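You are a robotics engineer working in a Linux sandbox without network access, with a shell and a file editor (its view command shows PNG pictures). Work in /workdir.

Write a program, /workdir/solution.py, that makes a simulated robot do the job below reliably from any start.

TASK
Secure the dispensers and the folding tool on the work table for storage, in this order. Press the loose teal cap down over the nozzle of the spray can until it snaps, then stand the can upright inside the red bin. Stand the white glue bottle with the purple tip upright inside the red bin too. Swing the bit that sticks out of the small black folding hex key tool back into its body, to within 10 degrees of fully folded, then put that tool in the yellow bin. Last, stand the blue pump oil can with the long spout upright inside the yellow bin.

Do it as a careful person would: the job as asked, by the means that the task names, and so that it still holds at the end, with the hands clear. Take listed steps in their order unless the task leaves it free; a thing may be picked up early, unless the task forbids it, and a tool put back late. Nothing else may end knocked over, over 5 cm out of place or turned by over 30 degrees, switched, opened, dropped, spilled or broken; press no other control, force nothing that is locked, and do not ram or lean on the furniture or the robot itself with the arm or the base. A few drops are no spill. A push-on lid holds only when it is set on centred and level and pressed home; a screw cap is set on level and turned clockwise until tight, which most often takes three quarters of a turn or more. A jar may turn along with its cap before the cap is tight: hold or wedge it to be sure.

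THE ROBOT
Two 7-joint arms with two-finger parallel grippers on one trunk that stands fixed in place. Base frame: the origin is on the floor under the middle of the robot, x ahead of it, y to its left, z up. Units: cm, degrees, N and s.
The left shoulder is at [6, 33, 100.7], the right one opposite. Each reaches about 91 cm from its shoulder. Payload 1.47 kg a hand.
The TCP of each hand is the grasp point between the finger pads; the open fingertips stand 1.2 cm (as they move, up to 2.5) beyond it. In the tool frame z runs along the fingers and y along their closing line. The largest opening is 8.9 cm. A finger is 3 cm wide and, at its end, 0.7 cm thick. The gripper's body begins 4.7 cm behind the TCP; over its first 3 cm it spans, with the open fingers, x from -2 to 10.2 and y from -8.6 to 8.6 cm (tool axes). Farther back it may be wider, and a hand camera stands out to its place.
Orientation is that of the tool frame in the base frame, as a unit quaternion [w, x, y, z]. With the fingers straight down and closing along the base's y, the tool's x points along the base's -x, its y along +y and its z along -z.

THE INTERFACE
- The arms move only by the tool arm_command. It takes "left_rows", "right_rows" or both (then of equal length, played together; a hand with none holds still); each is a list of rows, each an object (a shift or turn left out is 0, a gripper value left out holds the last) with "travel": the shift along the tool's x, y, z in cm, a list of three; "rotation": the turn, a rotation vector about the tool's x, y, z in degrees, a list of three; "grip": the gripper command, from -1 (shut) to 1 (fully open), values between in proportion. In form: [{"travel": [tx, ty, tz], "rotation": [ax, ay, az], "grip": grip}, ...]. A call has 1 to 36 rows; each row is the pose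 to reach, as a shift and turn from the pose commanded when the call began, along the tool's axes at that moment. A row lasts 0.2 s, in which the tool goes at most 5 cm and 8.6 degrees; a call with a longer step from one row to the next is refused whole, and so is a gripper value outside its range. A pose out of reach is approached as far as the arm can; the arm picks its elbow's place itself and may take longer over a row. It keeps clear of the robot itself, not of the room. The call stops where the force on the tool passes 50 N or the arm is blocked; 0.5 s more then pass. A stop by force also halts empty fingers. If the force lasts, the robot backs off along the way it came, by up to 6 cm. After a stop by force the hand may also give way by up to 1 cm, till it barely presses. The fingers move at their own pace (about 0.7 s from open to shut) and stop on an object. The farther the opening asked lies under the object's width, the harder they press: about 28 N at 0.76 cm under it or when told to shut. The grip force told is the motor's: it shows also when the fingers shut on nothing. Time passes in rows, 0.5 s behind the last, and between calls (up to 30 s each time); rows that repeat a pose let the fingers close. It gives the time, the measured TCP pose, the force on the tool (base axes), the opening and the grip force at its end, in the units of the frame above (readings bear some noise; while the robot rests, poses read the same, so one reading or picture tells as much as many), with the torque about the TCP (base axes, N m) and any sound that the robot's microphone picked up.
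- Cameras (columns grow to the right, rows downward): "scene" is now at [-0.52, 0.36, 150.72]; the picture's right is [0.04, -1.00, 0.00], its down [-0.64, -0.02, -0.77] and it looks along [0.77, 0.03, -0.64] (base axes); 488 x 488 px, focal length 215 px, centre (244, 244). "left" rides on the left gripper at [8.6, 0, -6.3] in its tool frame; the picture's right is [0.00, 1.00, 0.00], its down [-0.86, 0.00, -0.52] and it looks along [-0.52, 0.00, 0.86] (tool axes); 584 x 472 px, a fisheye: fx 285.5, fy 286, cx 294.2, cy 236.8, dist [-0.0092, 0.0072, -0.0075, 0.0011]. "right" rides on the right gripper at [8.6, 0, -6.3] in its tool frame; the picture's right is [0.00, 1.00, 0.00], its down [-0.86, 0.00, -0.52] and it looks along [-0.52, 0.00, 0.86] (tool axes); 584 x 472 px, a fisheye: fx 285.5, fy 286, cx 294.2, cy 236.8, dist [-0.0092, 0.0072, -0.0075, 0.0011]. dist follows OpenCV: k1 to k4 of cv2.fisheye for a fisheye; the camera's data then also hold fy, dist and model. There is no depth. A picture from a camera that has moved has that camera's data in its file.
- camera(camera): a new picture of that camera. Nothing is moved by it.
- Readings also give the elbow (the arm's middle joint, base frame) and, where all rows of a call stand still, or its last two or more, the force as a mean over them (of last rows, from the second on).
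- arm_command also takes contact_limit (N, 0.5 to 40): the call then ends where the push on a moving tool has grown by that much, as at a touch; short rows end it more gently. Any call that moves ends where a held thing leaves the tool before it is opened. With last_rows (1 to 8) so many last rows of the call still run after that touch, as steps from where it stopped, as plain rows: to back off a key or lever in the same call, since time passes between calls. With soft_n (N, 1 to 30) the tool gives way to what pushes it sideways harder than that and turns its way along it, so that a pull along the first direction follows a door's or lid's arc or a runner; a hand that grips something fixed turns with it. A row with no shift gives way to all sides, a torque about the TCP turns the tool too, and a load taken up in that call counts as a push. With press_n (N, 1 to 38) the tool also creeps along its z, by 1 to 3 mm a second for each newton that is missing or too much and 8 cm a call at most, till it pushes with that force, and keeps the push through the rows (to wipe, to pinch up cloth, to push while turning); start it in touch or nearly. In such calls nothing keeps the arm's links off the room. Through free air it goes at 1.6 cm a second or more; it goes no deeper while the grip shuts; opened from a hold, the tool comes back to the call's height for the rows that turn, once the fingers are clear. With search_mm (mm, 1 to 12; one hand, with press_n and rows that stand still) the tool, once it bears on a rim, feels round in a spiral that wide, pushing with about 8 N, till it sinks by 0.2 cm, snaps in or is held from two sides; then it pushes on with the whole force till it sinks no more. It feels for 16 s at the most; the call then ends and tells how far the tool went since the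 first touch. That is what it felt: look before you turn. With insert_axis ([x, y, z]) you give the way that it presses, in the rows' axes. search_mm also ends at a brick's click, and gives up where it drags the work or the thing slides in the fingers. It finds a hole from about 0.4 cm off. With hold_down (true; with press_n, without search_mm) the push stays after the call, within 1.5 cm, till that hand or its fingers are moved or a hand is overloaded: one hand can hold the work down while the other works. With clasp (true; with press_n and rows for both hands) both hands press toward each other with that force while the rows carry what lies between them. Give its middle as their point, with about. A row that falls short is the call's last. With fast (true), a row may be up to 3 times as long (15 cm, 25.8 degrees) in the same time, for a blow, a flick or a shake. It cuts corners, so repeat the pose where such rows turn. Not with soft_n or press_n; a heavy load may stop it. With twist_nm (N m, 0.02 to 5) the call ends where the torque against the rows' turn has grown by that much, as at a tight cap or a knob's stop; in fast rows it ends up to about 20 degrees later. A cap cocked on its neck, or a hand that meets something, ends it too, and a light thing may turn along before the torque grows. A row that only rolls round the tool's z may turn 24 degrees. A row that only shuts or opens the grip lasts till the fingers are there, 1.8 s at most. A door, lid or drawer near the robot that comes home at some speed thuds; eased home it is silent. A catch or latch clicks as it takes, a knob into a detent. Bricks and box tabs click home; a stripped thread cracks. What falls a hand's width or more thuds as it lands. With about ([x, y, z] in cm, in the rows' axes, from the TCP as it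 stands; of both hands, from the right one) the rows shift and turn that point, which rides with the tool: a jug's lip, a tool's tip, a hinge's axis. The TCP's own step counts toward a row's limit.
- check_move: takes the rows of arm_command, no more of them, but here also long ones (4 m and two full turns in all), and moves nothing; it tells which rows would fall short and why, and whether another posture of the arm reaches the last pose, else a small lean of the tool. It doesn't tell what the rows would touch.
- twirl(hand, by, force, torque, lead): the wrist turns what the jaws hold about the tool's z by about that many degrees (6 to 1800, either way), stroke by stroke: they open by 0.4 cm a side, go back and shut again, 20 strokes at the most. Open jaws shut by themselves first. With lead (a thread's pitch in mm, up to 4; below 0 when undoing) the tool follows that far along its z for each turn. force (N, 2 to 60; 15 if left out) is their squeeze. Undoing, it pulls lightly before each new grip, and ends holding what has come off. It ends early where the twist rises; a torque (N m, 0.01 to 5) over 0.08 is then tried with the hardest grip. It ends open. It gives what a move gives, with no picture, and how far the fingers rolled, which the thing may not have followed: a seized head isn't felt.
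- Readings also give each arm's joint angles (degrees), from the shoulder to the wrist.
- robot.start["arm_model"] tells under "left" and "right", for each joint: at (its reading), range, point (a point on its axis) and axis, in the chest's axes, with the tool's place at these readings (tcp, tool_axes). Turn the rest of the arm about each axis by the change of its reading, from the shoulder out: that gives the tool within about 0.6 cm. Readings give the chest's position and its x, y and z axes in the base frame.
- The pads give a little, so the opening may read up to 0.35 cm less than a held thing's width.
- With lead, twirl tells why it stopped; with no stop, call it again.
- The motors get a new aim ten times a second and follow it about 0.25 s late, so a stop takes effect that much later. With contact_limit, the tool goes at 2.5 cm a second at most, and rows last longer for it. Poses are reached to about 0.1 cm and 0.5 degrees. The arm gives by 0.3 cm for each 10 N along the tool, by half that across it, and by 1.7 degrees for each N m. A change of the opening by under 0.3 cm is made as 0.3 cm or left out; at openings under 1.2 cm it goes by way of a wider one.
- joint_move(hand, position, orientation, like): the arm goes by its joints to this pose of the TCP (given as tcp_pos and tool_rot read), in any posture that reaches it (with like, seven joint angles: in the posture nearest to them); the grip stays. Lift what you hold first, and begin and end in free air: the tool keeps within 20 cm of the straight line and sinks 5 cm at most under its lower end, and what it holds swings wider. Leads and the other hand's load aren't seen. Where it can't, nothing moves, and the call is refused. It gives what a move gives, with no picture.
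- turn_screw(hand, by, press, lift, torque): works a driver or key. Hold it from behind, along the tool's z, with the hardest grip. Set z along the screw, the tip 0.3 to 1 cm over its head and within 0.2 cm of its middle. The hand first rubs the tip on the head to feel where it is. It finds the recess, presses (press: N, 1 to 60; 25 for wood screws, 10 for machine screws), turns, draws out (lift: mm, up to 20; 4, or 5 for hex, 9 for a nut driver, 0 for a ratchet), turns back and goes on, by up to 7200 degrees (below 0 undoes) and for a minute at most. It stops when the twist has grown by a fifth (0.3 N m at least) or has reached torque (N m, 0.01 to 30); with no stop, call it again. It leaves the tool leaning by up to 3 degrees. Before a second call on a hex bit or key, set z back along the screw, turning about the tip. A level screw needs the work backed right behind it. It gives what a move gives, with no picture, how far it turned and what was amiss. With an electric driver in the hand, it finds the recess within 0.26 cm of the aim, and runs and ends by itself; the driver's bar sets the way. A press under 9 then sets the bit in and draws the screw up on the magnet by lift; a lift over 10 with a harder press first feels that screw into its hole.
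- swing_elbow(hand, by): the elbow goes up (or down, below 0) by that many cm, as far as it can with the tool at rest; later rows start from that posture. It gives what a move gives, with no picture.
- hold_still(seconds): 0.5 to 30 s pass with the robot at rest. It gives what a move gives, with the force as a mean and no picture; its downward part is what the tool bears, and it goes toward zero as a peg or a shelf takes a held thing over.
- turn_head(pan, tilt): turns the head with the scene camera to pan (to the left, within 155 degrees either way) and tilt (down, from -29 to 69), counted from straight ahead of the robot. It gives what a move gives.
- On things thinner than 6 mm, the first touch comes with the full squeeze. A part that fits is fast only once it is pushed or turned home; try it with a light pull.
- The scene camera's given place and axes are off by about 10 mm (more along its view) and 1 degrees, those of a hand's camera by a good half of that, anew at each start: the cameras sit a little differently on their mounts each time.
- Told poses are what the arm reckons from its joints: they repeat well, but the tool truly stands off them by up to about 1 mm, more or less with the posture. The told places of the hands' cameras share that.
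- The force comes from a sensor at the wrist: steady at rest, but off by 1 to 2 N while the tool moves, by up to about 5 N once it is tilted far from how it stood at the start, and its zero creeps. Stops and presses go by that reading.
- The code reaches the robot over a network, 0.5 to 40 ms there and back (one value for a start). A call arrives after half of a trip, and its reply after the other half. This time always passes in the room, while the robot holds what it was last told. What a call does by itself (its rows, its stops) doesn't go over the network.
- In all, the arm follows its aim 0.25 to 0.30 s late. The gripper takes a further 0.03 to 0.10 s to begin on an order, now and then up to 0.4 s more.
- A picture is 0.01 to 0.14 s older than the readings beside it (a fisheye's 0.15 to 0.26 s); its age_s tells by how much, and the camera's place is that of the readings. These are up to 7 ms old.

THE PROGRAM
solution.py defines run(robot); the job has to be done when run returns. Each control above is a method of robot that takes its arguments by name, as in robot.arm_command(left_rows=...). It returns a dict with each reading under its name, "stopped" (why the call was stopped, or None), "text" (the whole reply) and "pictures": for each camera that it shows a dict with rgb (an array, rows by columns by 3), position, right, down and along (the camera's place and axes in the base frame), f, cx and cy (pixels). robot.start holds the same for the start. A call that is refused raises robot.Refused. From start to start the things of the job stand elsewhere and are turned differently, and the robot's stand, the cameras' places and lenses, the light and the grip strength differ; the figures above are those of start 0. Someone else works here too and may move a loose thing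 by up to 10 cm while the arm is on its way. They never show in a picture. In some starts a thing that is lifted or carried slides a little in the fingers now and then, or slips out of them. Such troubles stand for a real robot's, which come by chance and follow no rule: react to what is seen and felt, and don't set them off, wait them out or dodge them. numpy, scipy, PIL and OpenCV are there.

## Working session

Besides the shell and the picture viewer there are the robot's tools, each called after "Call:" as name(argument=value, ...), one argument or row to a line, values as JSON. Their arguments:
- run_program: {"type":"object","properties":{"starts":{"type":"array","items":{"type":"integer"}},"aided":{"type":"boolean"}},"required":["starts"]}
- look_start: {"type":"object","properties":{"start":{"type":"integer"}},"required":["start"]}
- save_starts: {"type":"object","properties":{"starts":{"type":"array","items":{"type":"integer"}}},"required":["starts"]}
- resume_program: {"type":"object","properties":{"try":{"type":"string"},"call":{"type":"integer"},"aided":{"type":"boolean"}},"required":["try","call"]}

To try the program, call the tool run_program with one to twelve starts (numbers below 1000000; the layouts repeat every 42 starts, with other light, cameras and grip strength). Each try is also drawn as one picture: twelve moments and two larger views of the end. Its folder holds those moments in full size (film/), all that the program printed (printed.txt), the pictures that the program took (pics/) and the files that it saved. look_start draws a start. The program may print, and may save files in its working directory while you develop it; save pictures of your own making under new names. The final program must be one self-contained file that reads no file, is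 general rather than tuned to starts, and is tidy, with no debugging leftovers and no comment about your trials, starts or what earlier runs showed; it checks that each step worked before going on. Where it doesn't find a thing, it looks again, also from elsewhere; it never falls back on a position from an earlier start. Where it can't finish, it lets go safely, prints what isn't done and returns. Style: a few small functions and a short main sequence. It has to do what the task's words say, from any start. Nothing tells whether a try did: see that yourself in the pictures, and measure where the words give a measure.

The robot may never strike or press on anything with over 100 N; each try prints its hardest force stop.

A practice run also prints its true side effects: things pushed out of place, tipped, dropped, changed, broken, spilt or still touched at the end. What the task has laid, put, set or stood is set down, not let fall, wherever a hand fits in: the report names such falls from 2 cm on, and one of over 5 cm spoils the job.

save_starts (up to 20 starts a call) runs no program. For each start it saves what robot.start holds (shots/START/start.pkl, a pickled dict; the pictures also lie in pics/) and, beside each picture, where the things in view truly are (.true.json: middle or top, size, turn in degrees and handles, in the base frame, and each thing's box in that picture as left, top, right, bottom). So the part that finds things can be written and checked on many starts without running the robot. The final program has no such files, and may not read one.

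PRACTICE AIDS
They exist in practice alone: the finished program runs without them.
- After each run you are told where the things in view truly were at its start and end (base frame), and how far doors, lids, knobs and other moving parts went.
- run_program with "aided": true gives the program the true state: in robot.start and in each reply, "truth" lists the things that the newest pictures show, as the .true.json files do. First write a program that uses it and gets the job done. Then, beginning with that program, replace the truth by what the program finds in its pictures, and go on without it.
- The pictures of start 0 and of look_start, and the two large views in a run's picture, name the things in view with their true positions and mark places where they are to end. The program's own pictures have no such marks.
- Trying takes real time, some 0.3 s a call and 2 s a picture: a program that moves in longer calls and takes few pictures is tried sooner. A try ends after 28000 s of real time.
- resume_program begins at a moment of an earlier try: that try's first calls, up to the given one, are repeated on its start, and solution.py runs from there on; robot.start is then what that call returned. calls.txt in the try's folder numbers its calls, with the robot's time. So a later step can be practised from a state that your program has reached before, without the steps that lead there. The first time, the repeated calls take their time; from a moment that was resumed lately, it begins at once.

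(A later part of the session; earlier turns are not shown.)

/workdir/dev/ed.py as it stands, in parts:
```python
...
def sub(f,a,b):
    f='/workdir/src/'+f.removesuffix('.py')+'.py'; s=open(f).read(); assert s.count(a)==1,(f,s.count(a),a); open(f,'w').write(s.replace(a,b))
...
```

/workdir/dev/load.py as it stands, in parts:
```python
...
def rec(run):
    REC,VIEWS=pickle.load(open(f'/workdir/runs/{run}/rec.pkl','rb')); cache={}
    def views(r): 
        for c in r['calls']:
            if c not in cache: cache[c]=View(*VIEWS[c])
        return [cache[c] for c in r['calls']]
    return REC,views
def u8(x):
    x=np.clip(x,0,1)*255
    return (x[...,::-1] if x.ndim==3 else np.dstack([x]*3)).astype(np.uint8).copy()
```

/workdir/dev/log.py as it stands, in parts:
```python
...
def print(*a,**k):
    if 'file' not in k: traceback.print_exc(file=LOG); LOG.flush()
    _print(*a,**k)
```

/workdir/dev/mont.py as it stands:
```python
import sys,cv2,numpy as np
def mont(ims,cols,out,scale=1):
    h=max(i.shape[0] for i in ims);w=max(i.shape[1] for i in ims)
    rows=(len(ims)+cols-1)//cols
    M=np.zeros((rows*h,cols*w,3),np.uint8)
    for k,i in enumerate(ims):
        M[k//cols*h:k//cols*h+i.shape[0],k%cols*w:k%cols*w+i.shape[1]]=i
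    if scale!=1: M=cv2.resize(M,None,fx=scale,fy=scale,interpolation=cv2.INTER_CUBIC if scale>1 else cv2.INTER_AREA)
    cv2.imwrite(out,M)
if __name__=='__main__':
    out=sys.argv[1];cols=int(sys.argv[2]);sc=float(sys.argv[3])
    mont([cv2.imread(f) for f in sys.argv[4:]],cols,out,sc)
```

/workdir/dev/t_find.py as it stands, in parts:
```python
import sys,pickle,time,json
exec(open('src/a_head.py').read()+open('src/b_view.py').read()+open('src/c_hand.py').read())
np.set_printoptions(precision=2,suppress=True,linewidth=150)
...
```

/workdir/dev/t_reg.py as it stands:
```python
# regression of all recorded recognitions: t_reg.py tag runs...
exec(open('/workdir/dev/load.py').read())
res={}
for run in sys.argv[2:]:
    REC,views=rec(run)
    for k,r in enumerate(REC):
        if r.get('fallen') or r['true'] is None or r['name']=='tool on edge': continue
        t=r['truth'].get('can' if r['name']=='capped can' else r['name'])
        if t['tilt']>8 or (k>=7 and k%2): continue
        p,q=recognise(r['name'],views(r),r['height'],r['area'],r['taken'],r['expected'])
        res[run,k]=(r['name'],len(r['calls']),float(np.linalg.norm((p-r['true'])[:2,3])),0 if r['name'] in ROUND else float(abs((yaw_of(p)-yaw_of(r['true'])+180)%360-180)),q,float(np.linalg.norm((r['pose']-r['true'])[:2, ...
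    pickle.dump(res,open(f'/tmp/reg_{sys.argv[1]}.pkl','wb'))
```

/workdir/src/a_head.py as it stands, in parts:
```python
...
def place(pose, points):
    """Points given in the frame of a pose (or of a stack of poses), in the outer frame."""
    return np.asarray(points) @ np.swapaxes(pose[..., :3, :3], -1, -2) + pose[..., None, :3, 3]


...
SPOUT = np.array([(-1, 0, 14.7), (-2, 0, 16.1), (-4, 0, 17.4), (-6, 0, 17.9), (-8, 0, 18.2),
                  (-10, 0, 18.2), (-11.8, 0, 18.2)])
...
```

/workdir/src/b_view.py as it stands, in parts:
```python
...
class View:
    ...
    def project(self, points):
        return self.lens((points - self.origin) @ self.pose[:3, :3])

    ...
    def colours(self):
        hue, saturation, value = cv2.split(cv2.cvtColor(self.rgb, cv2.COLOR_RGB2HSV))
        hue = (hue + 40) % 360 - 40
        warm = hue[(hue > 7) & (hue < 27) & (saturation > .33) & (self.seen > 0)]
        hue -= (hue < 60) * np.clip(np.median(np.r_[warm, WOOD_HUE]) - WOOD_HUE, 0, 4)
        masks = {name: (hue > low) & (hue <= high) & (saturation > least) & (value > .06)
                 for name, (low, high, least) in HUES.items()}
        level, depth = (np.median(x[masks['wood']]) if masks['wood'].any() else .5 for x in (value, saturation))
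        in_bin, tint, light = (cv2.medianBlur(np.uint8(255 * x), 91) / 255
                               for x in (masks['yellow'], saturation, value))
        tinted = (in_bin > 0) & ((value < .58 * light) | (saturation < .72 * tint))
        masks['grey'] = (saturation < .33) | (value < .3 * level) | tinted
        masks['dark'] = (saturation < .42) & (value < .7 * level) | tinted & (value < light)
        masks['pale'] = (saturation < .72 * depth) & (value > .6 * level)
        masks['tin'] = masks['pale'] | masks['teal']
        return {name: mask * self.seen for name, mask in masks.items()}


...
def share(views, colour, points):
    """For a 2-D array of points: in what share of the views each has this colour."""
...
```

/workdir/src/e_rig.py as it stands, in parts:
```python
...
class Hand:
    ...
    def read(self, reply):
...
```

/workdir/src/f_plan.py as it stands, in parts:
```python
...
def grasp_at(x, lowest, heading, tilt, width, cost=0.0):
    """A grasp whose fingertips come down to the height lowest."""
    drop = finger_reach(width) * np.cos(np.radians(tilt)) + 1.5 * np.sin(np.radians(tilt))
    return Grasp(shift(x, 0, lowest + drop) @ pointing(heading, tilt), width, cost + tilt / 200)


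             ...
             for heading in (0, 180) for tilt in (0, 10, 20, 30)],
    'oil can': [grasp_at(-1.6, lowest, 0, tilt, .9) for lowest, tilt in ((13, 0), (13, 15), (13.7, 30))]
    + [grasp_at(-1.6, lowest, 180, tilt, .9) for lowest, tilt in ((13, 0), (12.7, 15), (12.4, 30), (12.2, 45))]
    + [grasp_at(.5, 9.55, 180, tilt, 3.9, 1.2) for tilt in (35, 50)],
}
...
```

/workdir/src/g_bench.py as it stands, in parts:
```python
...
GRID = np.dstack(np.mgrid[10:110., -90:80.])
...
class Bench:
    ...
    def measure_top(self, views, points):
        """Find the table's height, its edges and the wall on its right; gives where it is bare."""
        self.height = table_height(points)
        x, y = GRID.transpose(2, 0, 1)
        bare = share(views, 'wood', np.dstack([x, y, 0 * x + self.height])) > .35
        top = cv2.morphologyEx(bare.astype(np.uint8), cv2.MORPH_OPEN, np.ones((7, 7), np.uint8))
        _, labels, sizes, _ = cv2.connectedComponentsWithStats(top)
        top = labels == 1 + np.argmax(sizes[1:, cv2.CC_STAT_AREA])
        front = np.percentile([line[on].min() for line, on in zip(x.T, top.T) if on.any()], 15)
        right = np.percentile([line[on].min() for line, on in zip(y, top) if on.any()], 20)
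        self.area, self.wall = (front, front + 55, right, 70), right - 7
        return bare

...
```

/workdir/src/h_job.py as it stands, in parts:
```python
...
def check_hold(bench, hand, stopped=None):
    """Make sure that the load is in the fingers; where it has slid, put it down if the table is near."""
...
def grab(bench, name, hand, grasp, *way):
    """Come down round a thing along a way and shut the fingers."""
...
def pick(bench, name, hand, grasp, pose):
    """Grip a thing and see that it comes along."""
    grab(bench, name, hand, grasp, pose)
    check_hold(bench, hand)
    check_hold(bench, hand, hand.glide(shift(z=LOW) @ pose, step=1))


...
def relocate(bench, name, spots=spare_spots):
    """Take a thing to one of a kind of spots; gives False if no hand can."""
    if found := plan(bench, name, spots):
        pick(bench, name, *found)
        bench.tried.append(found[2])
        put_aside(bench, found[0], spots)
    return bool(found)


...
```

View /tmp/a.png

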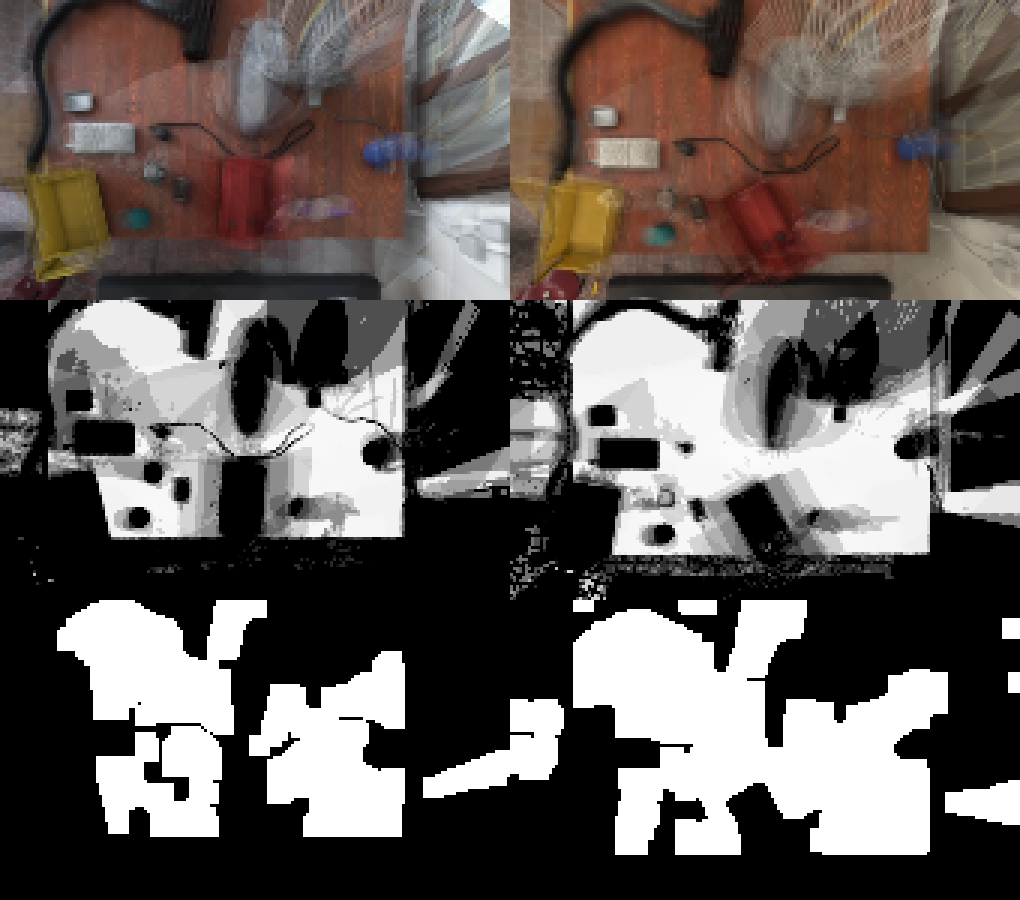

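```bash
cd /workdir && cat > dev/t_top.py <<'E'
exec(open('/workdir/dev/load.py').read())
import os
out={}
for d in sorted(glob.glob('/workdir/runs/0[34]*_start*/rec.pkl')):
    run=d.split('/')[-2]
    try: REC,views=rec(run)
    except Exception as e: continue
    if not REC or len(REC[0]['calls'])!=10 or REC[0].get('fallen'): continue
    r=REC[0]; V=views(r)
    x, y = GRID.transpose(2, 0, 1)
    out[run]=(share(V, 'wood', np.dstack([x, y, 0 * x + r['height']])).astype(np.float16),r['area'])
pickle.dump(out,open('/tmp/tops.pkl','wb')); print(len(out))
E
time python3 dev/t_top.py
cat > /tmp/t.py <<'E'
exec(open('/workdir/dev/x.py').read())
out=pickle.load(open('/tmp/tops.pkl','rb'))
x, y = GRID.transpose(2, 0, 1)
for run,(s,area) in sorted(out.items(),key=lambda k:int(k[0].split('start')[1].split('_')[0])%42):
    top = cv2.morphologyEx((s>.35).astype(np.uint8), cv2.MORPH_OPEN, np.ones((7, 7), np.uint8))
    _, labels, sizes, c = cv2.connectedComponentsWithStats(top)
    sizes=sizes[1:,4]; c=c[1:]; o=np.argsort(-sizes)[:3]
    top=np.isin(labels,1+np.flatnonzero(sizes>sizes.max()/4))
    front = np.percentile([line[on].min() for line, on in zip(x.T, top.T) if on.any()], 15)
    right = np.percentile([line[on].min() for line, on in zip(y, top) if on.any()], 20)
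    if len(o)>1 and sizes[o[1]]>450 or abs(front-area[0])>.5 or abs(right-area[2])>.5: print(run,int(run.split('start')[1].split('_')[0])%42,area[0],area[2],'->',front,right,[(int(sizes[k]),int(c[k][1]+10),int(c[k][0]-90)) for k in o])
E
python3 /tmp/t.py
```

```text
106
030_start1 1 46.0 -76.0 -> 46.0 -76.0 [(5158, 79, -16), (575, 82, 65), (131, 62, -83)]
032_start1 1 46.0 -75.0 -> 46.0 -75.0 [(5162, 79, -16), (593, 82, 65), (123, 62, -83)]
041_start43 1 51.0 -73.2 -> 51.0 -73.2 [(4987, 79, -15), (504, 83, 66), (129, 61, -82)]
042_start85 1 51.0 -76.0 -> 51.0 -76.0 [(5208, 79, -16), (730, 80, 66), (123, 62, -83)]
048_start127 1 46.0 -75.0 -> 46.0 -75.0 [(5123, 79, -16), (716, 79, 66), (131, 62, -83)]
030_start2 2 50.0 -68.0 -> 50.0 -67.2 [(4740, 82, -16), (599, 83, 69), (185, 68, -80)]
036_start44 2 50.0 -71.0 -> 50.0 -71.0 [(4964, 82, -16), (567, 83, 69), (185, 68, -80)]
048_start128 2 50.0 -68.0 -> 50.0 -68.0 [(4726, 82, -16), (605, 83, 69), (176, 68, -81)]
031_start3 3 50.0 -71.0 -> 50.0 -71.0 [(4958, 82, -13), (611, 82, 68), (181, 68, -81)]
036_start45 3 47.0 -71.0 -> 47.0 -71.0 [(5643, 78, -17), (741, 34, 18), (618, 82, 68)]
042_start87 3 50.0 -65.0 -> 50.0 -65.0 [(4721, 81, -11), (590, 82, 69), (135, 69, -83)]
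048_start129 3 50.0 -71.0 -> 50.0 -71.0 [(5060, 82, -13), (591, 83, 68), (178, 68, -81)]
048_start131 5 50.0 -67.0 -> 50.0 -67.0 [(4930, 81, -13), (595, 83, 68), (138, 69, -83)]
030_start6 6 30.0 -57.0 -> 30.0 -56.2 [(5968, 67, 2), (335, 49, -77)]
048_start132 6 31.0 0.0 -> 31.0 -55.0 [(3074, 73, 25), (2108, 58, -32), (277, 50, -77)]
030_start7 7 55.25 -71.2 -> 55.0 -71.0 [(4402, 85, -16), (563, 85, 69), (190, 74, -80)]
043_start92 8 55.0 -71.0 -> 55.0 -71.0 [(4621, 85, -17), (615, 86, 69), (178, 74, -81)]
031_start9 9 46.0 -66.0 -> 46.0 -66.0 [(4993, 79, -9), (578, 80, 69), (166, 62, -82)]
036_start51 9 45.0 -71.0 -> 45.0 -71.0 [(5270, 79, -11), (499, 82, 68), (182, 62, -81)]
031_start10 10 55.0 -75.0 -> 55.0 -75.0 [(4692, 84, -21), (604, 87, 67), (85, 74, -85)]
036_start53 11 50.0 -76.0 -> 49.0 -77.0 [(5213, 81, -19), (718, 83, 66), (120, 67, -83)]
040_start53 11 50.0 -77.0 -> 50.0 -77.0 [(5210, 82, -20), (713, 83, 67), (120, 67, -83)]
043_start95 11 51.0 -74.0 -> 51.0 -74.0 [(4750, 82, -19), (483, 87, 66), (107, 68, -84)]
032_start13 13 30.0 -69.0 -> 30.0 -69.0 [(6013, 68, -7), (600, 64, 68), (186, 48, -80)]
040_start55 13 30.0 -67.0 -> 30.0 -67.0 [(6022, 68, -7), (574, 64, 69), (185, 48, -81)]
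043_start97 13 30.0 -71.0 -> 30.0 -71.0 [(6057, 68, -8), (564, 65, 68), (180, 48, -81)]
036_start58 16 44.0 -78.0 -> 44.0 -78.0 [(5590, 78, -16), (670, 78, 68), (119, 101, -86)]
043_start101 17 25.0 -64.0 -> 25.0 -64.0 [(6259, 64, -3), (501, 62, 71), (270, 41, -79)]
035_start18 18 35.0 -62.8 -> 35.0 -66.0 [(5925, 70, -2), (266, 54, -79), (186, 76, 70)]
040_start64 22 50.0 -69.0 -> 50.0 -69.0 [(5045, 80, -13), (575, 82, 69), (177, 68, -81)]
047_start106 22 50.0 -67.0 -> 50.0 -67.0 [(5015, 80, -13), (582, 83, 69), (187, 69, -80)]
042_start65 23 50.0 -66.0 -> 50.0 -66.0 [(2486, 75, -39), (2135, 87, 17), (512, 83, 69)]
041_start66 24 50.0 -76.0 -> 50.0 -76.0 [(4802, 82, -20), (723, 83, 66), (124, 67, -83)]
047_start108 24 51.0 -76.0 -> 51.0 -76.0 [(4739, 83, -19), (725, 82, 66), (114, 54, -31)]
030_start25 25 50.0 -76.0 -> 50.0 -76.0 [(5045, 80, -17), (759, 83, 66), (128, 67, -82)]
041_start67 25 50.0 -75.0 -> 50.0 -75.0 [(4955, 80, -17), (729, 82, 66), (106, 67, -84)]
047_start109 25 49.0 -76.0 -> 49.0 -76.0 [(5106, 80, -17), (727, 83, 66), (127, 67, -82)]
030_start26 26 55.0 -65.0 -> 55.0 -65.0 [(2543, 80, -36), (1822, 87, 20), (449, 85, 71)]
032_start26 26 55.0 -65.0 -> 55.0 -65.0 [(2543, 80, -36), (1806, 87, 19), (421, 85, 72)]
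035_start26 26 55.0 -62.0 -> 55.0 -62.0 [(2499, 80, -35), (1834, 87, 20), (423, 85, 72)]
041_start68 26 55.0 -60.0 -> 55.0 -60.0 [(2412, 79, -35), (1725, 87, 19), (203, 77, -80)]
047_start110 26 56.0 -63.0 -> 56.0 -63.0 [(2480, 80, -35), (1819, 88, 20), (266, 76, -78)]
048_start110 26 55.0 -63.0 -> 55.0 -63.0 [(2504, 80, -35), (1813, 88, 20), (252, 76, -79)]
041_start70 28 45.0 -66.0 -> 45.0 -66.0 [(5471, 79, -8), (501, 80, 71), (253, 63, -79)]
042_start70 28 45.0 -66.0 -> 45.0 -66.0 [(5480, 79, -8), (491, 80, 71), (254, 63, -79)]
047_start113 29 45.0 -71.0 -> 45.0 -71.0 [(5513, 78, -10), (537, 79, 68), (184, 63, -80)]
048_start115 31 50.0 -70.2 -> 50.0 -70.2 [(4888, 81, -13), (465, 86, 68), (190, 69, -80)]
real	0m29.985s
user	0m23.042s
sys	0m2.295s
```

```bash
cd /workdir && cat > /tmp/t.py <<'E'
exec(open('/workdir/dev/x.py').read())
out=pickle.load(open('/tmp/tops.pkl','rb'))
x, y = GRID.transpose(2, 0, 1)
L=[]
for run,(s,area) in out.items():
    m=(x<area[0]-2)&(y>-50)&(y<50)
    L.append((float(((s>.35)&m).sum()),run))
L.sort(reverse=True); print(L[:12])
ims=[np.uint8(255*np.clip(out[r][0].astype(float),0,1))[::-1,::-1] for _,r in L[:6]]
cv2.imwrite('/tmp/a.png',cv2.resize(np.vstack([np.hstack(ims[:3]),np.hstack(ims[3:])]),None,fx=2,fy=2))
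E
python3 /tmp/t.py
```

```text
[(2280.0, '047_start105'), (1990.0, '043_start92'), (1978.0, '036_start45'), (1917.0, '036_start53'), (1854.0, '040_start53'), (1760.0, '040_start42'), (1614.0, '043_start99'), (1572.0, '036_start58'), (1409.0, '030_start21'), (1348.0, '048_start130'), (1332.0, '030_start25'), (1312.0, '047_start109')]
```

View /tmp/a.png

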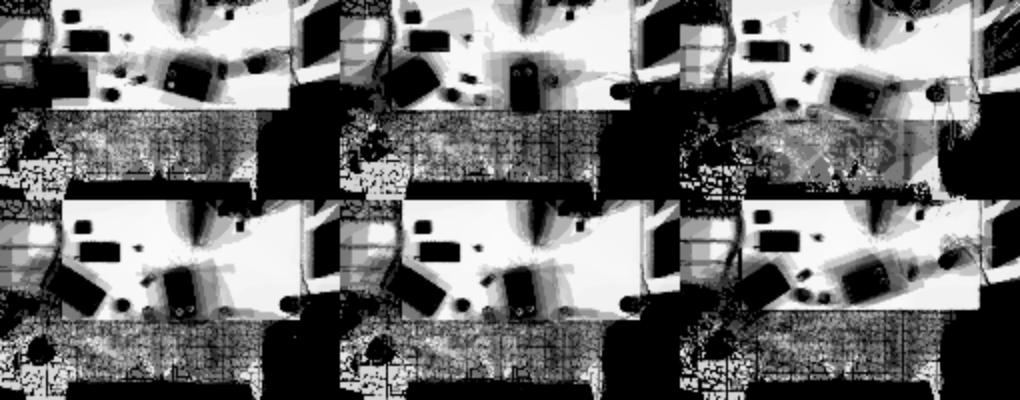

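```bash
cd /workdir && cat > /tmp/t.py <<'E'
exec(open('/workdir/dev/x.py').read())
out=pickle.load(open('/tmp/tops.pkl','rb'))
x, y = GRID.transpose(2, 0, 1)
def f(s,th):
    top = cv2.morphologyEx((s>th).astype(np.uint8), cv2.MORPH_OPEN, np.ones((7, 7), np.uint8))
    _, labels, sizes, c = cv2.connectedComponentsWithStats(top)
    sizes=sizes[1:,4]
    top=np.isin(labels,1+np.flatnonzero(sizes>=min(sizes.max(),900)))
    front = np.percentile([line[on].min() for line, on in zip(x.T, top.T) if on.any()], 15)
    right = np.percentile([line[on].min() for line, on in zip(y, top) if on.any()], 20)
    return f'{front:.0f}/{right:.0f}'
L={}
for run,(s,area) in out.items():
    L.setdefault(int(run.split('start')[1].split('_')[0])%42,[]).append(s)
for k in sorted(L): print(k,' | '.join(' '.join(f(s,th) for s in L[k]) for th in (.35,.45,.55)))
E
python3 /tmp/t.py
```

```text
0 55/-75 55/-76 55/-76 55/-75 | 73/-74 72/-76 73/-76 72/-75 | 74/-71 73/-73 74/-69 74/-75
1 46/-76 46/-75 50/-74 51/-73 51/-76 46/-75 | 52/-73 52/-74 52/-72 52/-72 52/-73 51/-74 | 53/-73 52/-73 53/-72 52/-71 52/-73 51/-73
2 50/-67 50/-71 50/-71 50/-68 | 51/-67 51/-71 50/-71 51/-67 | 51/-65 51/-69 51/-69 51/-65
3 50/-71 47/-71 50/-65 50/-71 | 51/-68 50/-71 50/-65 50/-71 | 51/-67 50/-66 50/-64 50/-69
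4 50/-64 50/-61 49/-66 | 51/-63 50/-60 50/-66 | 51/-62 50/-60 50/-60
5 50/-66 50/-66 50/-71 50/-71 50/-67 | 50/-66 50/-66 50/-71 50/-71 50/-67 | 51/-65 51/-65 50/-69 50/-66 50/-66
6 30/-56 30/-56 31/-56 30/-62 31/-55 | 30/-55 30/-55 31/-56 30/-61 31/-55 | 30/-55 30/-55 31/-55 30/-55 31/-54
7 55/-71 55/-71 55/-66 | 56/-71 55/-71 55/-65 | 56/-67 55/-65 56/-65
8 55/-71 55/-71 | 56/-70 55/-71 | 56/-67 55/-69
9 46/-66 45/-71 46/-69 | 46/-65 45/-71 46/-69 | 46/-65 45/-69 46/-65
10 55/-75 55/-76 56/-74 | 55/-74 55/-73 56/-74 | 55/-73 55/-73 56/-73
11 49/-77 50/-77 51/-74 | 50/-77 50/-76 51/-73 | 50/-75 53/-75 51/-71
12 50/-71 51/-7 50/-67 50/-71 | 50/-71 51/-6 50/-67 50/-71 | 50/-69 63/-1 50/-66 51/-69
13 30/-69 30/-67 30/-71 | 30/-68 30/-67 30/-71 | 30/-67 30/-65 30/-65
14 50/-71 50/-65 50/-69 | 50/-71 51/-65 50/-68 | 50/-69 51/-65 50/-66
15 50/-68 49/-71 | 50/-66 50/-71 | 50/-66 50/-66
16 45/-74 44/-78 45/-75 | 45/-74 45/-76 45/-75 | 45/-72 45/-74 45/-70
17 26/-62 26/-65 25/-64 | 26/-62 26/-64 25/-61 | 37/-60 37/-62 37/-60
18 35/-66 35/-66 35/-66 36/-61 | 35/-66 36/-66 36/-60 36/-61 | 36/-62 36/-62 36/-60 36/-60
19 40/-56 40/-56 40/-57 40/-55 | 40/-55 40/-55 40/-55 40/-55 | 40/-55 40/-55 40/-54 40/-55
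20 45/-62 45/-62 45/-63 | 47/-61 47/-61 45/-63 | 47/-61 47/-61 46/-60
21 55/-71 55/-66 55/-67 55/-71 | 55/-71 56/-66 56/-66 55/-71 | 72/-70 79/-64 78/-65 72/-71
22 50/-69 50/-67 | 50/-68 50/-65 | 50/-66 50/-65
23 50/-66 50/-67 | 50/-66 50/-67 | 51/-65 50/-65
24 50/-76 51/-76 | 50/-76 51/-76 | 50/-74 51/-73
25 50/-76 50/-75 49/-76 | 50/-76 50/-75 50/-76 | 50/-74 50/-73 50/-74
26 55/-65 55/-65 55/-62 55/-60 56/-63 55/-63 | 55/-60 55/-60 55/-60 55/-60 56/-60 56/-60 | 55/-60 55/-60 55/-60 56/-60 56/-60 56/-60
27 26/-66 26/-63 | 26/-64 26/-62 | 26/-63 26/-61
28 45/-66 45/-66 45/-66 45/-60 | 45/-60 45/-65 45/-65 45/-60 | 45/-60 45/-65 45/-65 45/-60
29 45/-66 45/-71 | 46/-66 45/-70 | 46/-65 49/-69
30 26/-60 26/-59 25/-60 | 26/-60 26/-59 25/-60 | 26/-59 26/-59 25/-60
31 50/-71 50/-70 | 50/-71 50/-67 | 50/-65 50/-66
```

```bash
cd /workdir && cat > /tmp/t.py <<'E'
exec(open('/workdir/dev/x.py').read())
out=pickle.load(open('/tmp/tops.pkl','rb'))
ims=[]
for r,(s,a) in out.items():
    k=int(r.split('start')[1].split('_')[0])%42
    if k==12 or r in('048_start110','042_start65','048_start127','042_start85','040_start42'):
        print(r,a)
        top = cv2.morphologyEx((s>.35).astype(np.uint8), cv2.MORPH_OPEN, np.ones((7, 7), np.uint8))
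        im=np.uint8(255*np.clip(s.astype(float),0,1)); ims.append(np.dstack([im,im,im//2+127*top])[::-1,::-1])
while len(ims)%3: ims.append(ims[0]*0)
cv2.imwrite('/tmp/a.png',cv2.resize(np.vstack([np.hstack(ims[i:i+3]) for i in range(0,len(ims),3)]),None,fx=2,fy=2))
E
python3 /tmp/t.py
```

```text
032_start12 (np.float64(50.0), np.float64(105.0), np.float64(-71.0), 70)
035_start12 (np.float64(51.0), np.float64(106.0), np.float64(-6.6), 70)
040_start42 (np.float64(55.0), np.float64(110.0), np.float64(-76.0), 70)
040_start54 (np.float64(50.0), np.float64(105.0), np.float64(-67.0), 70)
042_start65 (np.float64(50.0), np.float64(105.0), np.float64(-66.0), 70)
042_start85 (np.float64(51.0), np.float64(106.0), np.float64(-76.0), 70)
043_start96 (np.float64(50.0), np.float64(105.0), np.float64(-71.0), 70)
048_start110 (np.float64(55.0), np.float64(110.0), np.float64(-63.0), 70)
048_start127 (np.float64(46.0), np.float64(101.0), np.float64(-75.0), 70)
```

View /tmp/a.png

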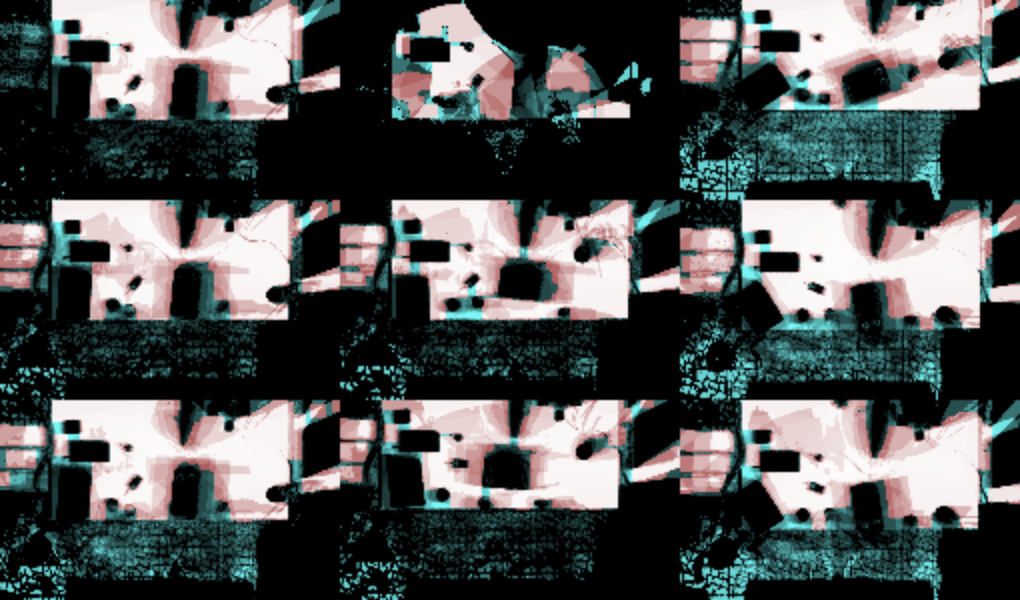

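```bash
cd /workdir && cat > /tmp/t.py <<'E'
exec(open('/workdir/dev/load.py').read())
x, y = GRID.transpose(2, 0, 1)
def f(s,th=.35):
    top = cv2.morphologyEx((s>th).astype(np.uint8), cv2.MORPH_OPEN, np.ones((7, 7), np.uint8))
    _, labels, sizes, c = cv2.connectedComponentsWithStats(top)
    sizes=sizes[1:,4]
    top=np.isin(labels,1+np.flatnonzero(sizes>=min(sizes.max(),1100)))
    front = np.percentile([line[on].min() for line, on in zip(x.T, top.T) if on.any()], 15)
    right = np.percentile([line[on].min() for line, on in zip(y, top) if on.any()], 20)
    return f'{front:.0f}/{right:.0f} {top.sum()}'
ims=[]
for run in ['047_start105','043_start92','036_start45','040_start42','048_start127','042_start85','048_start132','048_start114','030_start6','032_start12','048_start110','043_start101']:
    REC,views=rec(run); r=REC[0]; V=views(r); o=[]; D=[]
    base=[v.masks['wood'].copy() for v in V]
    for k in (0,.6,.67,.75):
        for v,b in zip(V,base):
            s=cv2.cvtColor(v.rgb,cv2.COLOR_RGB2HSV)[...,1]; d=np.median(s[b>0]); D.append(d)
            v.masks['wood']=b*(s>k*d)
        s=share(V,'wood',np.dstack([x,y,0*x+r['height']]))
        o.append(f"{f(s)} fl {((s>.35)&(x<r['area'][0]-2)&(abs(y)<50)).sum()}")
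        if k==.67: ims.append(u8(s[::-1,::-1]))
    print(run,np.round([min(D),np.median(D),max(D)],2),' | '.join(o))
cv2.imwrite('/tmp/a.png',cv2.resize(np.vstack([np.hstack(ims[i:i+3]) for i in range(0,len(ims),3)]),None,fx=2,fy=2))
E
python3 /tmp/t.py
```

```text
047_start105 [0.57 0.59 0.63] 55/-71 4550 fl 2284 | 55/-71 4489 fl 1850 | 55/-71 4406 fl 872 | 56/-69 4200 fl 192
043_start92 [0.56 0.59 0.64] 55/-71 4621 fl 1992 | 55/-71 4568 fl 1570 | 55/-70 4474 fl 632 | 55/-67 4259 fl 105
036_start45 [0.54 0.6  0.64] 47/-71 5643 fl 1978 | 50/-71 5078 fl 1465 | 50/-71 5007 fl 841 | 50/-71 4893 fl 305
040_start42 [0.53 0.58 0.62] 55/-76 4269 fl 1762 | 55/-76 4246 fl 1359 | 55/-75 4167 fl 485 | 55/-75 4005 fl 113
048_start127 [0.57 0.59 0.6 ] 46/-75 5123 fl 948 | 51/-74 5037 fl 699 | 51/-72 4943 fl 259 | 51/-71 4862 fl 56
042_start85 [0.55 0.61 0.63] 51/-76 5208 fl 1096 | 51/-74 5093 fl 622 | 51/-72 5007 fl 287 | 53/-72 4848 fl 159
048_start132 [0.45 0.49 0.53] 31/-55 5182 fl 0 | 31/-55 5182 fl 0 | 31/-55 5128 fl 0 | 31/-55 4980 fl 0
048_start114 [0.57 0.6  0.62] 25/-60 6421 fl 44 | 25/-60 6298 fl 16 | 25/-60 6122 fl 2 | 26/-60 5619 fl 0
030_start6 [0.54 0.56 0.58] 30/-56 5968 fl 45 | 30/-56 5962 fl 34 | 30/-56 5876 fl 8 | 30/-55 5695 fl 0
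032_start12 [0.53 0.56 0.58] 50/-71 4873 fl 110 | 50/-71 4854 fl 51 | 50/-68 4694 fl 13 | 51/-67 4459 fl 1
048_start110 [0.53 0.55 0.59] 55/-63 4317 fl 178 | 56/-63 4304 fl 154 | 56/-61 4152 fl 30 | 56/-61 4080 fl 1
043_start101 [0.55 0.58 0.61] 25/-64 6259 fl 10 | 25/-62 6217 fl 3 | 26/-61 6006 fl 0 | 26/-61 5848 fl 0
```

View /tmp/a.png

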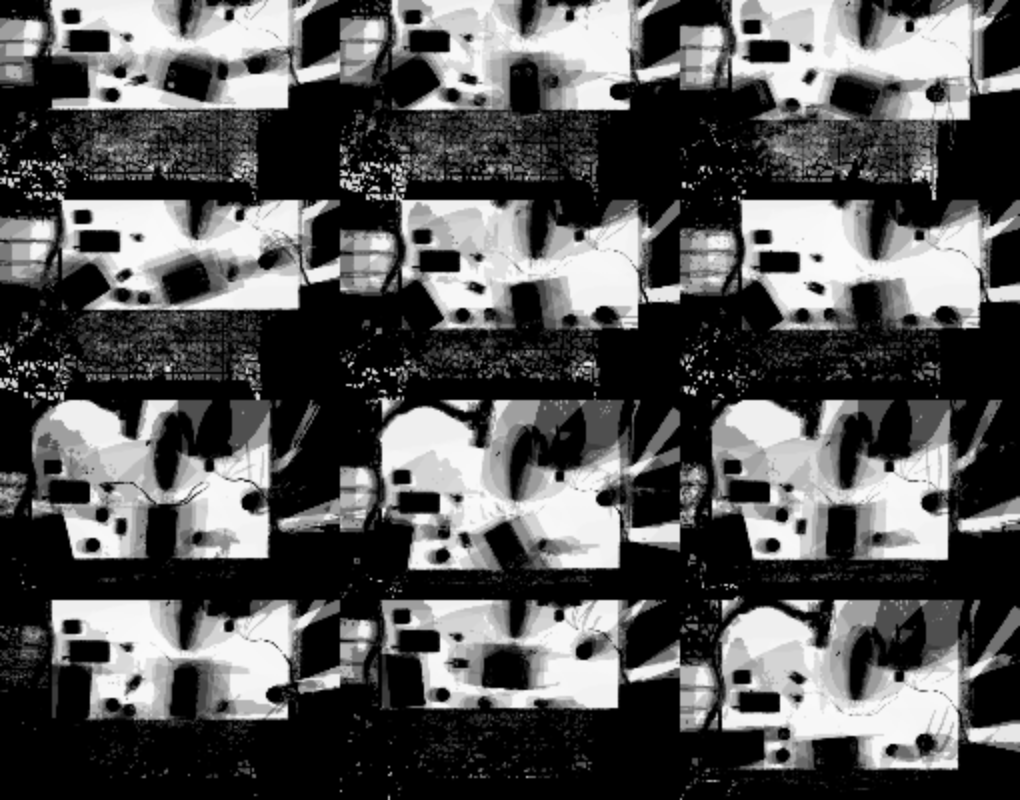

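```bash
cd /workdir && cat > /tmp/e.py <<'E'
exec(open('/workdir/dev/ed.py').read())
sub('b_view.py',"""        in_bin, tint, light =""","""        masks['wood'] &= saturation > .67 * depth   # the floor is of a duller brown
        in_bin, tint, light =""")
sub('g_bench.py',"""        _, labels, sizes, _ = cv2.connectedComponentsWithStats(top)
        top = labels == 1 + np.argmax(sizes[1:, cv2.CC_STAT_AREA])
""","""        _, labels, pieces, _ = cv2.connectedComponentsWithStats(top)
        sizes = pieces[1:, cv2.CC_STAT_AREA]    # a row of things may cut the top in two
        top = np.isin(labels, 1 + np.flatnonzero(sizes >= min(sizes.max(), 1100)))
""")
E
python3 /tmp/e.py; python3 - <<'E'
import cv2,numpy as np
ims=[cv2.imread(f'/workdir/runs/048_start114/pics/{k}_right.png') for k in ('289','292','297')]
print([i is None for i in ims])
cv2.imwrite('/tmp/a.png',np.hstack([i for i in ims if i is not None]))
E
ls runs/048_start114/pics | grep -E '^(28|29|30)' | tr '\n' ' '; ls runs/048_start114/film
```

```text
[True, True, True]
281_left.json 281_left.png 285_left.json 285_left.png 288_left.json 288_left.png 297_left.json 297_left.png 300_left.json 300_left.png 308_left.json 308_left.png 00_0s.png
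01_39s.png
02_67s.png
03_105s.png
04_154s.png
05_223s.png
06_288s.png
07_418s.png
08_606s.png
09_792s.png
10_879s.png
11_1007s.png[ WARN:0@0.006] global loadsave.cpp:275 findDecoder imread_('/workdir/runs/048_start114/pics/289_right.png'): can't open/read file: check file path/integrity
[ WARN:0@0.006] global loadsave.cpp:275 findDecoder imread_('/workdir/runs/048_start114/pics/292_right.png'): can't open/read file: check file path/integrity
[ WARN:0@0.006] global loadsave.cpp:275 findDecoder imread_('/workdir/runs/048_start114/pics/297_right.png'): can't open/read file: check file path/integrity
Traceback (most recent call last):
  File "<stdin>", line 4, in <module>
ValueError: need at least one array to concatenate
```

View /tmp/a.png

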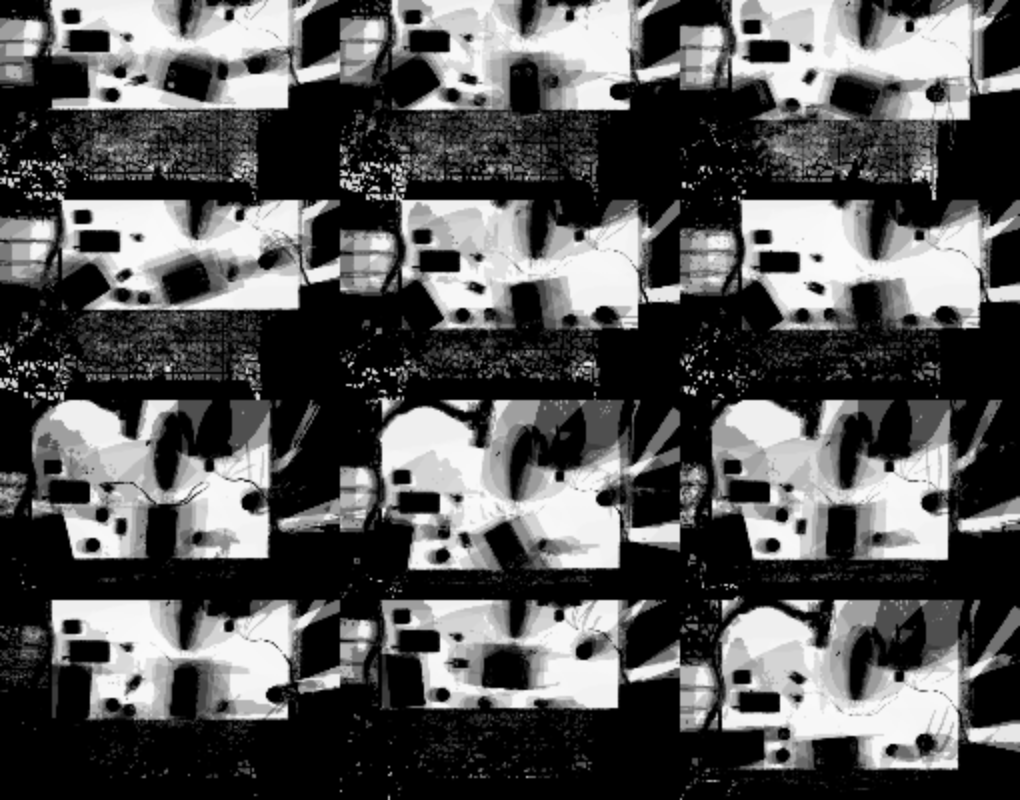

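```bash
cd /workdir && cat > /tmp/t.py <<'E'
exec(open('/workdir/dev/load.py').read())
REC,views=rec('048_start114')
ims=[]
for r in REC:
    if r['name']=='oil can' and not r.get('fallen') and r['calls'][-1] in (43,292,297):
        for v in views(r)[-5:]:
            P=r['pose']; c=v.project(place(P,[(0,0,12)]))[0]
            if not(40<c[0]<540 and 40<c[1]<430): continue
            im=u8(v.picture['rgb']/255.); s=4
            im=cv2.resize(im,None,fx=s,fy=s,interpolation=cv2.INTER_CUBIC)
            for q in v.project(place(P,np.vstack([SPOUT,[(0,0,13),(-3.1,0,13),(0,0,11.1)]]))): cv2.circle(im,tuple(int(k) for k in q*s+s/2),3,(0,255,0),-1)
            im=cv2.getRectSubPix(im,(500,400),tuple(float(k) for k in c*s)); ims.append(im)
ims=ims[-4:]
cv2.imwrite('/tmp/a.png',np.vstack([np.hstack(ims[:2]),np.hstack(ims[2:])]))
E
python3 /tmp/t.py; grep -h "hold oil" runs/04[0-8]*/log.txt | awk '{print $8}' | sort -n | uniq -c
```

```text
      4 0.0
     32 0.83
     24 0.84
     21 0.86
    104 0.87
    239 0.88
    159 0.89
     48 0.9
      4 0.92
      1 1.68
     14 1.73
```

View /tmp/a.png

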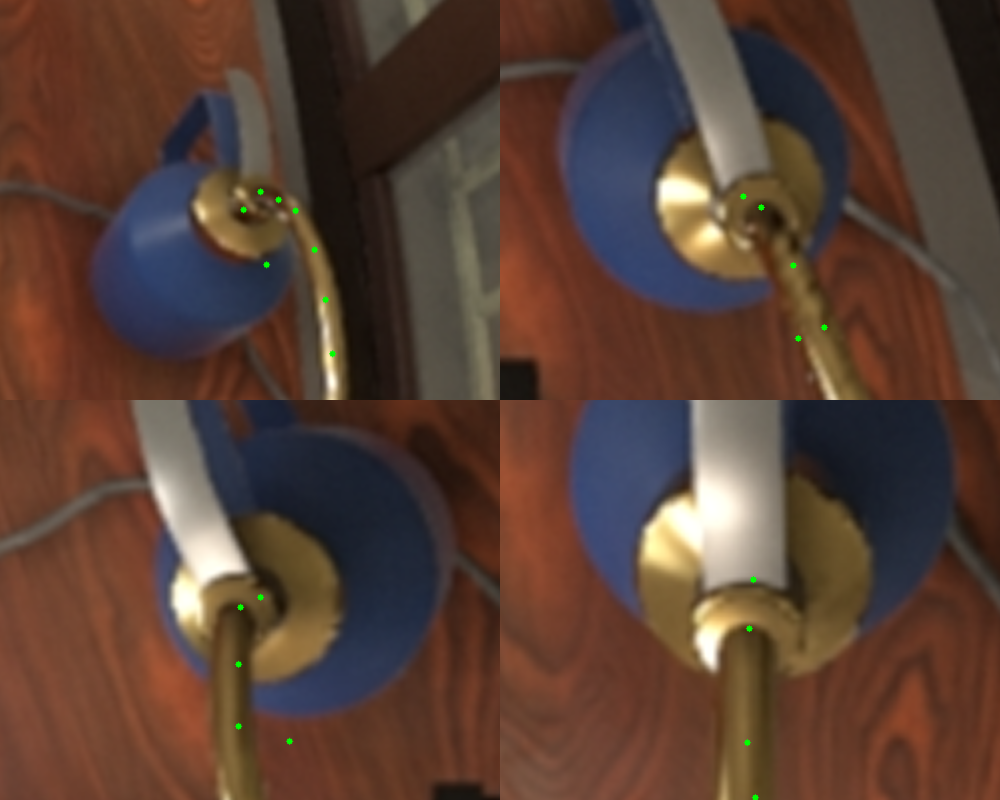

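```bash
cd /workdir && cat > /tmp/e.py <<'E'
exec(open('/workdir/dev/ed.py').read())
sub('h_job.py',"""    grab(bench, name, hand, grasp, pose)
    check_hold(bench, hand)
""","""    grab(bench, name, hand, grasp, pose)
    bench.tried.append(pose)
    check_hold(bench, hand)
""")
sub('h_job.py',"""        pick(bench, name, *found)
        bench.tried.append(found[2])
""","""        pick(bench, name, *found)
""")
sub('f_plan.py',"""    'oil can': [grasp_at(-1.6, lowest, 0, tilt, .9) for lowest, tilt in ((13, 0), (13, 15), (13.7, 30))]
    + [grasp_at(-1.6, lowest, 180, tilt, .9) for lowest, tilt in ((13, 0), (12.7, 15), (12.4, 30), (12.2, 45))]
""","""    # The fingers may shut on the root of the spout or on the wider pump head just under it.
    'oil can': [grasp_at(-1.6, lowest, 0, tilt, 1.3) for lowest, tilt in ((13, 0), (13, 15), (13.7, 30))]
    + [grasp_at(-1.6, lowest, 180, tilt, 1.3) for lowest, tilt in ((13, 0), (12.7, 15), (12.4, 30), (12.2, 45))]
""")
E
python3 /tmp/e.py; cat dev/t_regsum.py; ls /tmp/reg_*; ls -d runs/04[2378]*/rec.pkl | wc -l
```

```text
import pickle,sys,numpy as np
R={}
for t in sys.argv[1:]: R.update(pickle.load(open(f'/tmp/reg_{t}.pkl','rb')))
for key in sorted({v[:2] for v in R.values()}):
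    a=np.array([v[2:] for v in R.values() if v[:2]==key])
    print(key,len(a),'new err %.2f/%.2f q %.2f/%.2f flips %d'%(np.median(a[:,0]),a[:,0].max(),a[:,2].mean(),a[:,2].min(),(a[:,1]>20).sum()),'| old err %.2f/%.2f q %.2f/%.2f flips %d'%(np.median(a[:,3]),a[:,3].max(),a[:,5].mean(),a[:,5].min(),(a[:,4]>20).sum()))
for k,v in R.items():
    if v[2]>.9 and v[2]>v[5]+.3 or v[4]<v[7]-.1: print(k,v[:2],np.round(v[2:],2))
/tmp/reg_a.pkl
/tmp/reg_b.pkl
42
```

```bash
cd /workdir && A=$(ls -d runs/04[23]*/ | xargs -n1 basename); B=$(ls -d runs/04[78]*/ | xargs -n1 basename | grep -v 048_start132); export OMP_NUM_THREADS=1; (python3 dev/t_reg.py a $A &  python3 dev/t_reg.py b $B; wait); python3 dev/t_regsum.py a b
```

```text
('can', 1) 40 new err 0.20/16.97 q 0.39/0.00 flips 0 | old err 0.20/16.97 q 0.39/0.00 flips 0
('can', 2) 19 new err 0.09/0.28 q 0.63/0.17 flips 0 | old err 0.09/0.28 q 0.63/0.17 flips 0
('can', 3) 2 new err 0.16/0.18 q 0.60/0.58 flips 0 | old err 0.16/0.18 q 0.60/0.58 flips 0
('can', 10) 41 new err 0.12/0.27 q 0.69/0.52 flips 0 | old err 0.12/0.27 q 0.69/0.52 flips 0
('cap', 1) 5 new err 0.13/0.23 q 0.65/0.45 flips 0 | old err 0.13/0.23 q 0.65/0.45 flips 0
('cap', 2) 45 new err 0.10/0.23 q 0.86/0.57 flips 0 | old err 0.10/0.23 q 0.86/0.57 flips 0
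('cap', 4) 1 new err 0.10/0.10 q 0.72/0.72 flips 0 | old err 0.10/0.10 q 0.72/0.72 flips 0
('cap', 10) 41 new err 0.11/0.20 q 0.77/0.53 flips 0 | old err 0.11/0.20 q 0.77/0.53 flips 0
('capped can', 1) 52 new err 0.10/0.30 q 0.71/0.47 flips 0 | old err 0.10/0.30 q 0.71/0.47 flips 0
('capped can', 2) 68 new err 0.12/0.30 q 0.72/0.65 flips 0 | old err 0.12/0.30 q 0.72/0.65 flips 0
('glue', 1) 21 new err 0.16/0.32 q 0.72/0.60 flips 7 | old err 0.16/0.32 q 0.72/0.60 flips 7
('glue', 2) 38 new err 0.14/0.29 q 0.78/0.68 flips 12 | old err 0.14/0.29 q 0.78/0.68 flips 12
('glue', 10) 41 new err 0.14/0.29 q 0.79/0.59 flips 17 | old err 0.14/0.29 q 0.79/0.59 flips 17
('oil can', 1) 71 new err 0.43/1.40 q 0.67/0.47 flips 0 | old err 0.43/1.40 q 0.67/0.47 flips 0
('oil can', 2) 92 new err 0.23/1.10 q 0.70/0.44 flips 0 | old err 0.23/1.10 q 0.70/0.44 flips 0
('oil can', 10) 41 new err 0.18/1.05 q 0.76/0.65 flips 0 | old err 0.18/1.05 q 0.76/0.65 flips 0
('red bin', 1) 40 new err 0.19/2.12 q 0.64/0.00 flips 0 | old err 0.19/2.12 q 0.64/0.00 flips 0
('red bin', 2) 51 new err 0.18/1.95 q 0.78/0.45 flips 0 | old err 0.18/1.95 q 0.78/0.45 flips 0
('red bin', 3) 2 new err 0.38/0.38 q 0.64/0.53 flips 0 | old err 0.38/0.38 q 0.64/0.53 flips 0
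('red bin', 10) 41 new err 0.13/0.43 q 0.91/0.80 flips 0 | old err 0.13/0.43 q 0.91/0.80 flips 0
('tool', 1) 50 new err 0.24/0.60 q 0.66/0.54 flips 8 | old err 0.24/0.60 q 0.66/0.54 flips 8
('tool', 2) 72 new err 0.21/0.47 q 0.85/0.77 flips 12 | old err 0.21/0.47 q 0.85/0.77 flips 12
('tool', 10) 41 new err 0.24/0.50 q 0.83/0.64 flips 0 | old err 0.24/0.50 q 0.83/0.64 flips 0
('yellow bin', 1) 38 new err 0.15/8.13 q 0.39/0.00 flips 1 | old err 0.15/8.13 q 0.39/0.00 flips 1
('yellow bin', 2) 140 new err 0.13/0.82 q 0.84/0.57 flips 0 | old err 0.13/0.82 q 0.84/0.57 flips 0
('yellow bin', 3) 1 new err 0.17/0.17 q 0.66/0.66 flips 0 | old err 0.17/0.17 q 0.66/0.66 flips 0
('yellow bin', 10) 41 new err 0.11/0.30 q 0.90/0.74 flips 0 | old err 0.11/0.30 q 0.90/0.74 flips 0
```

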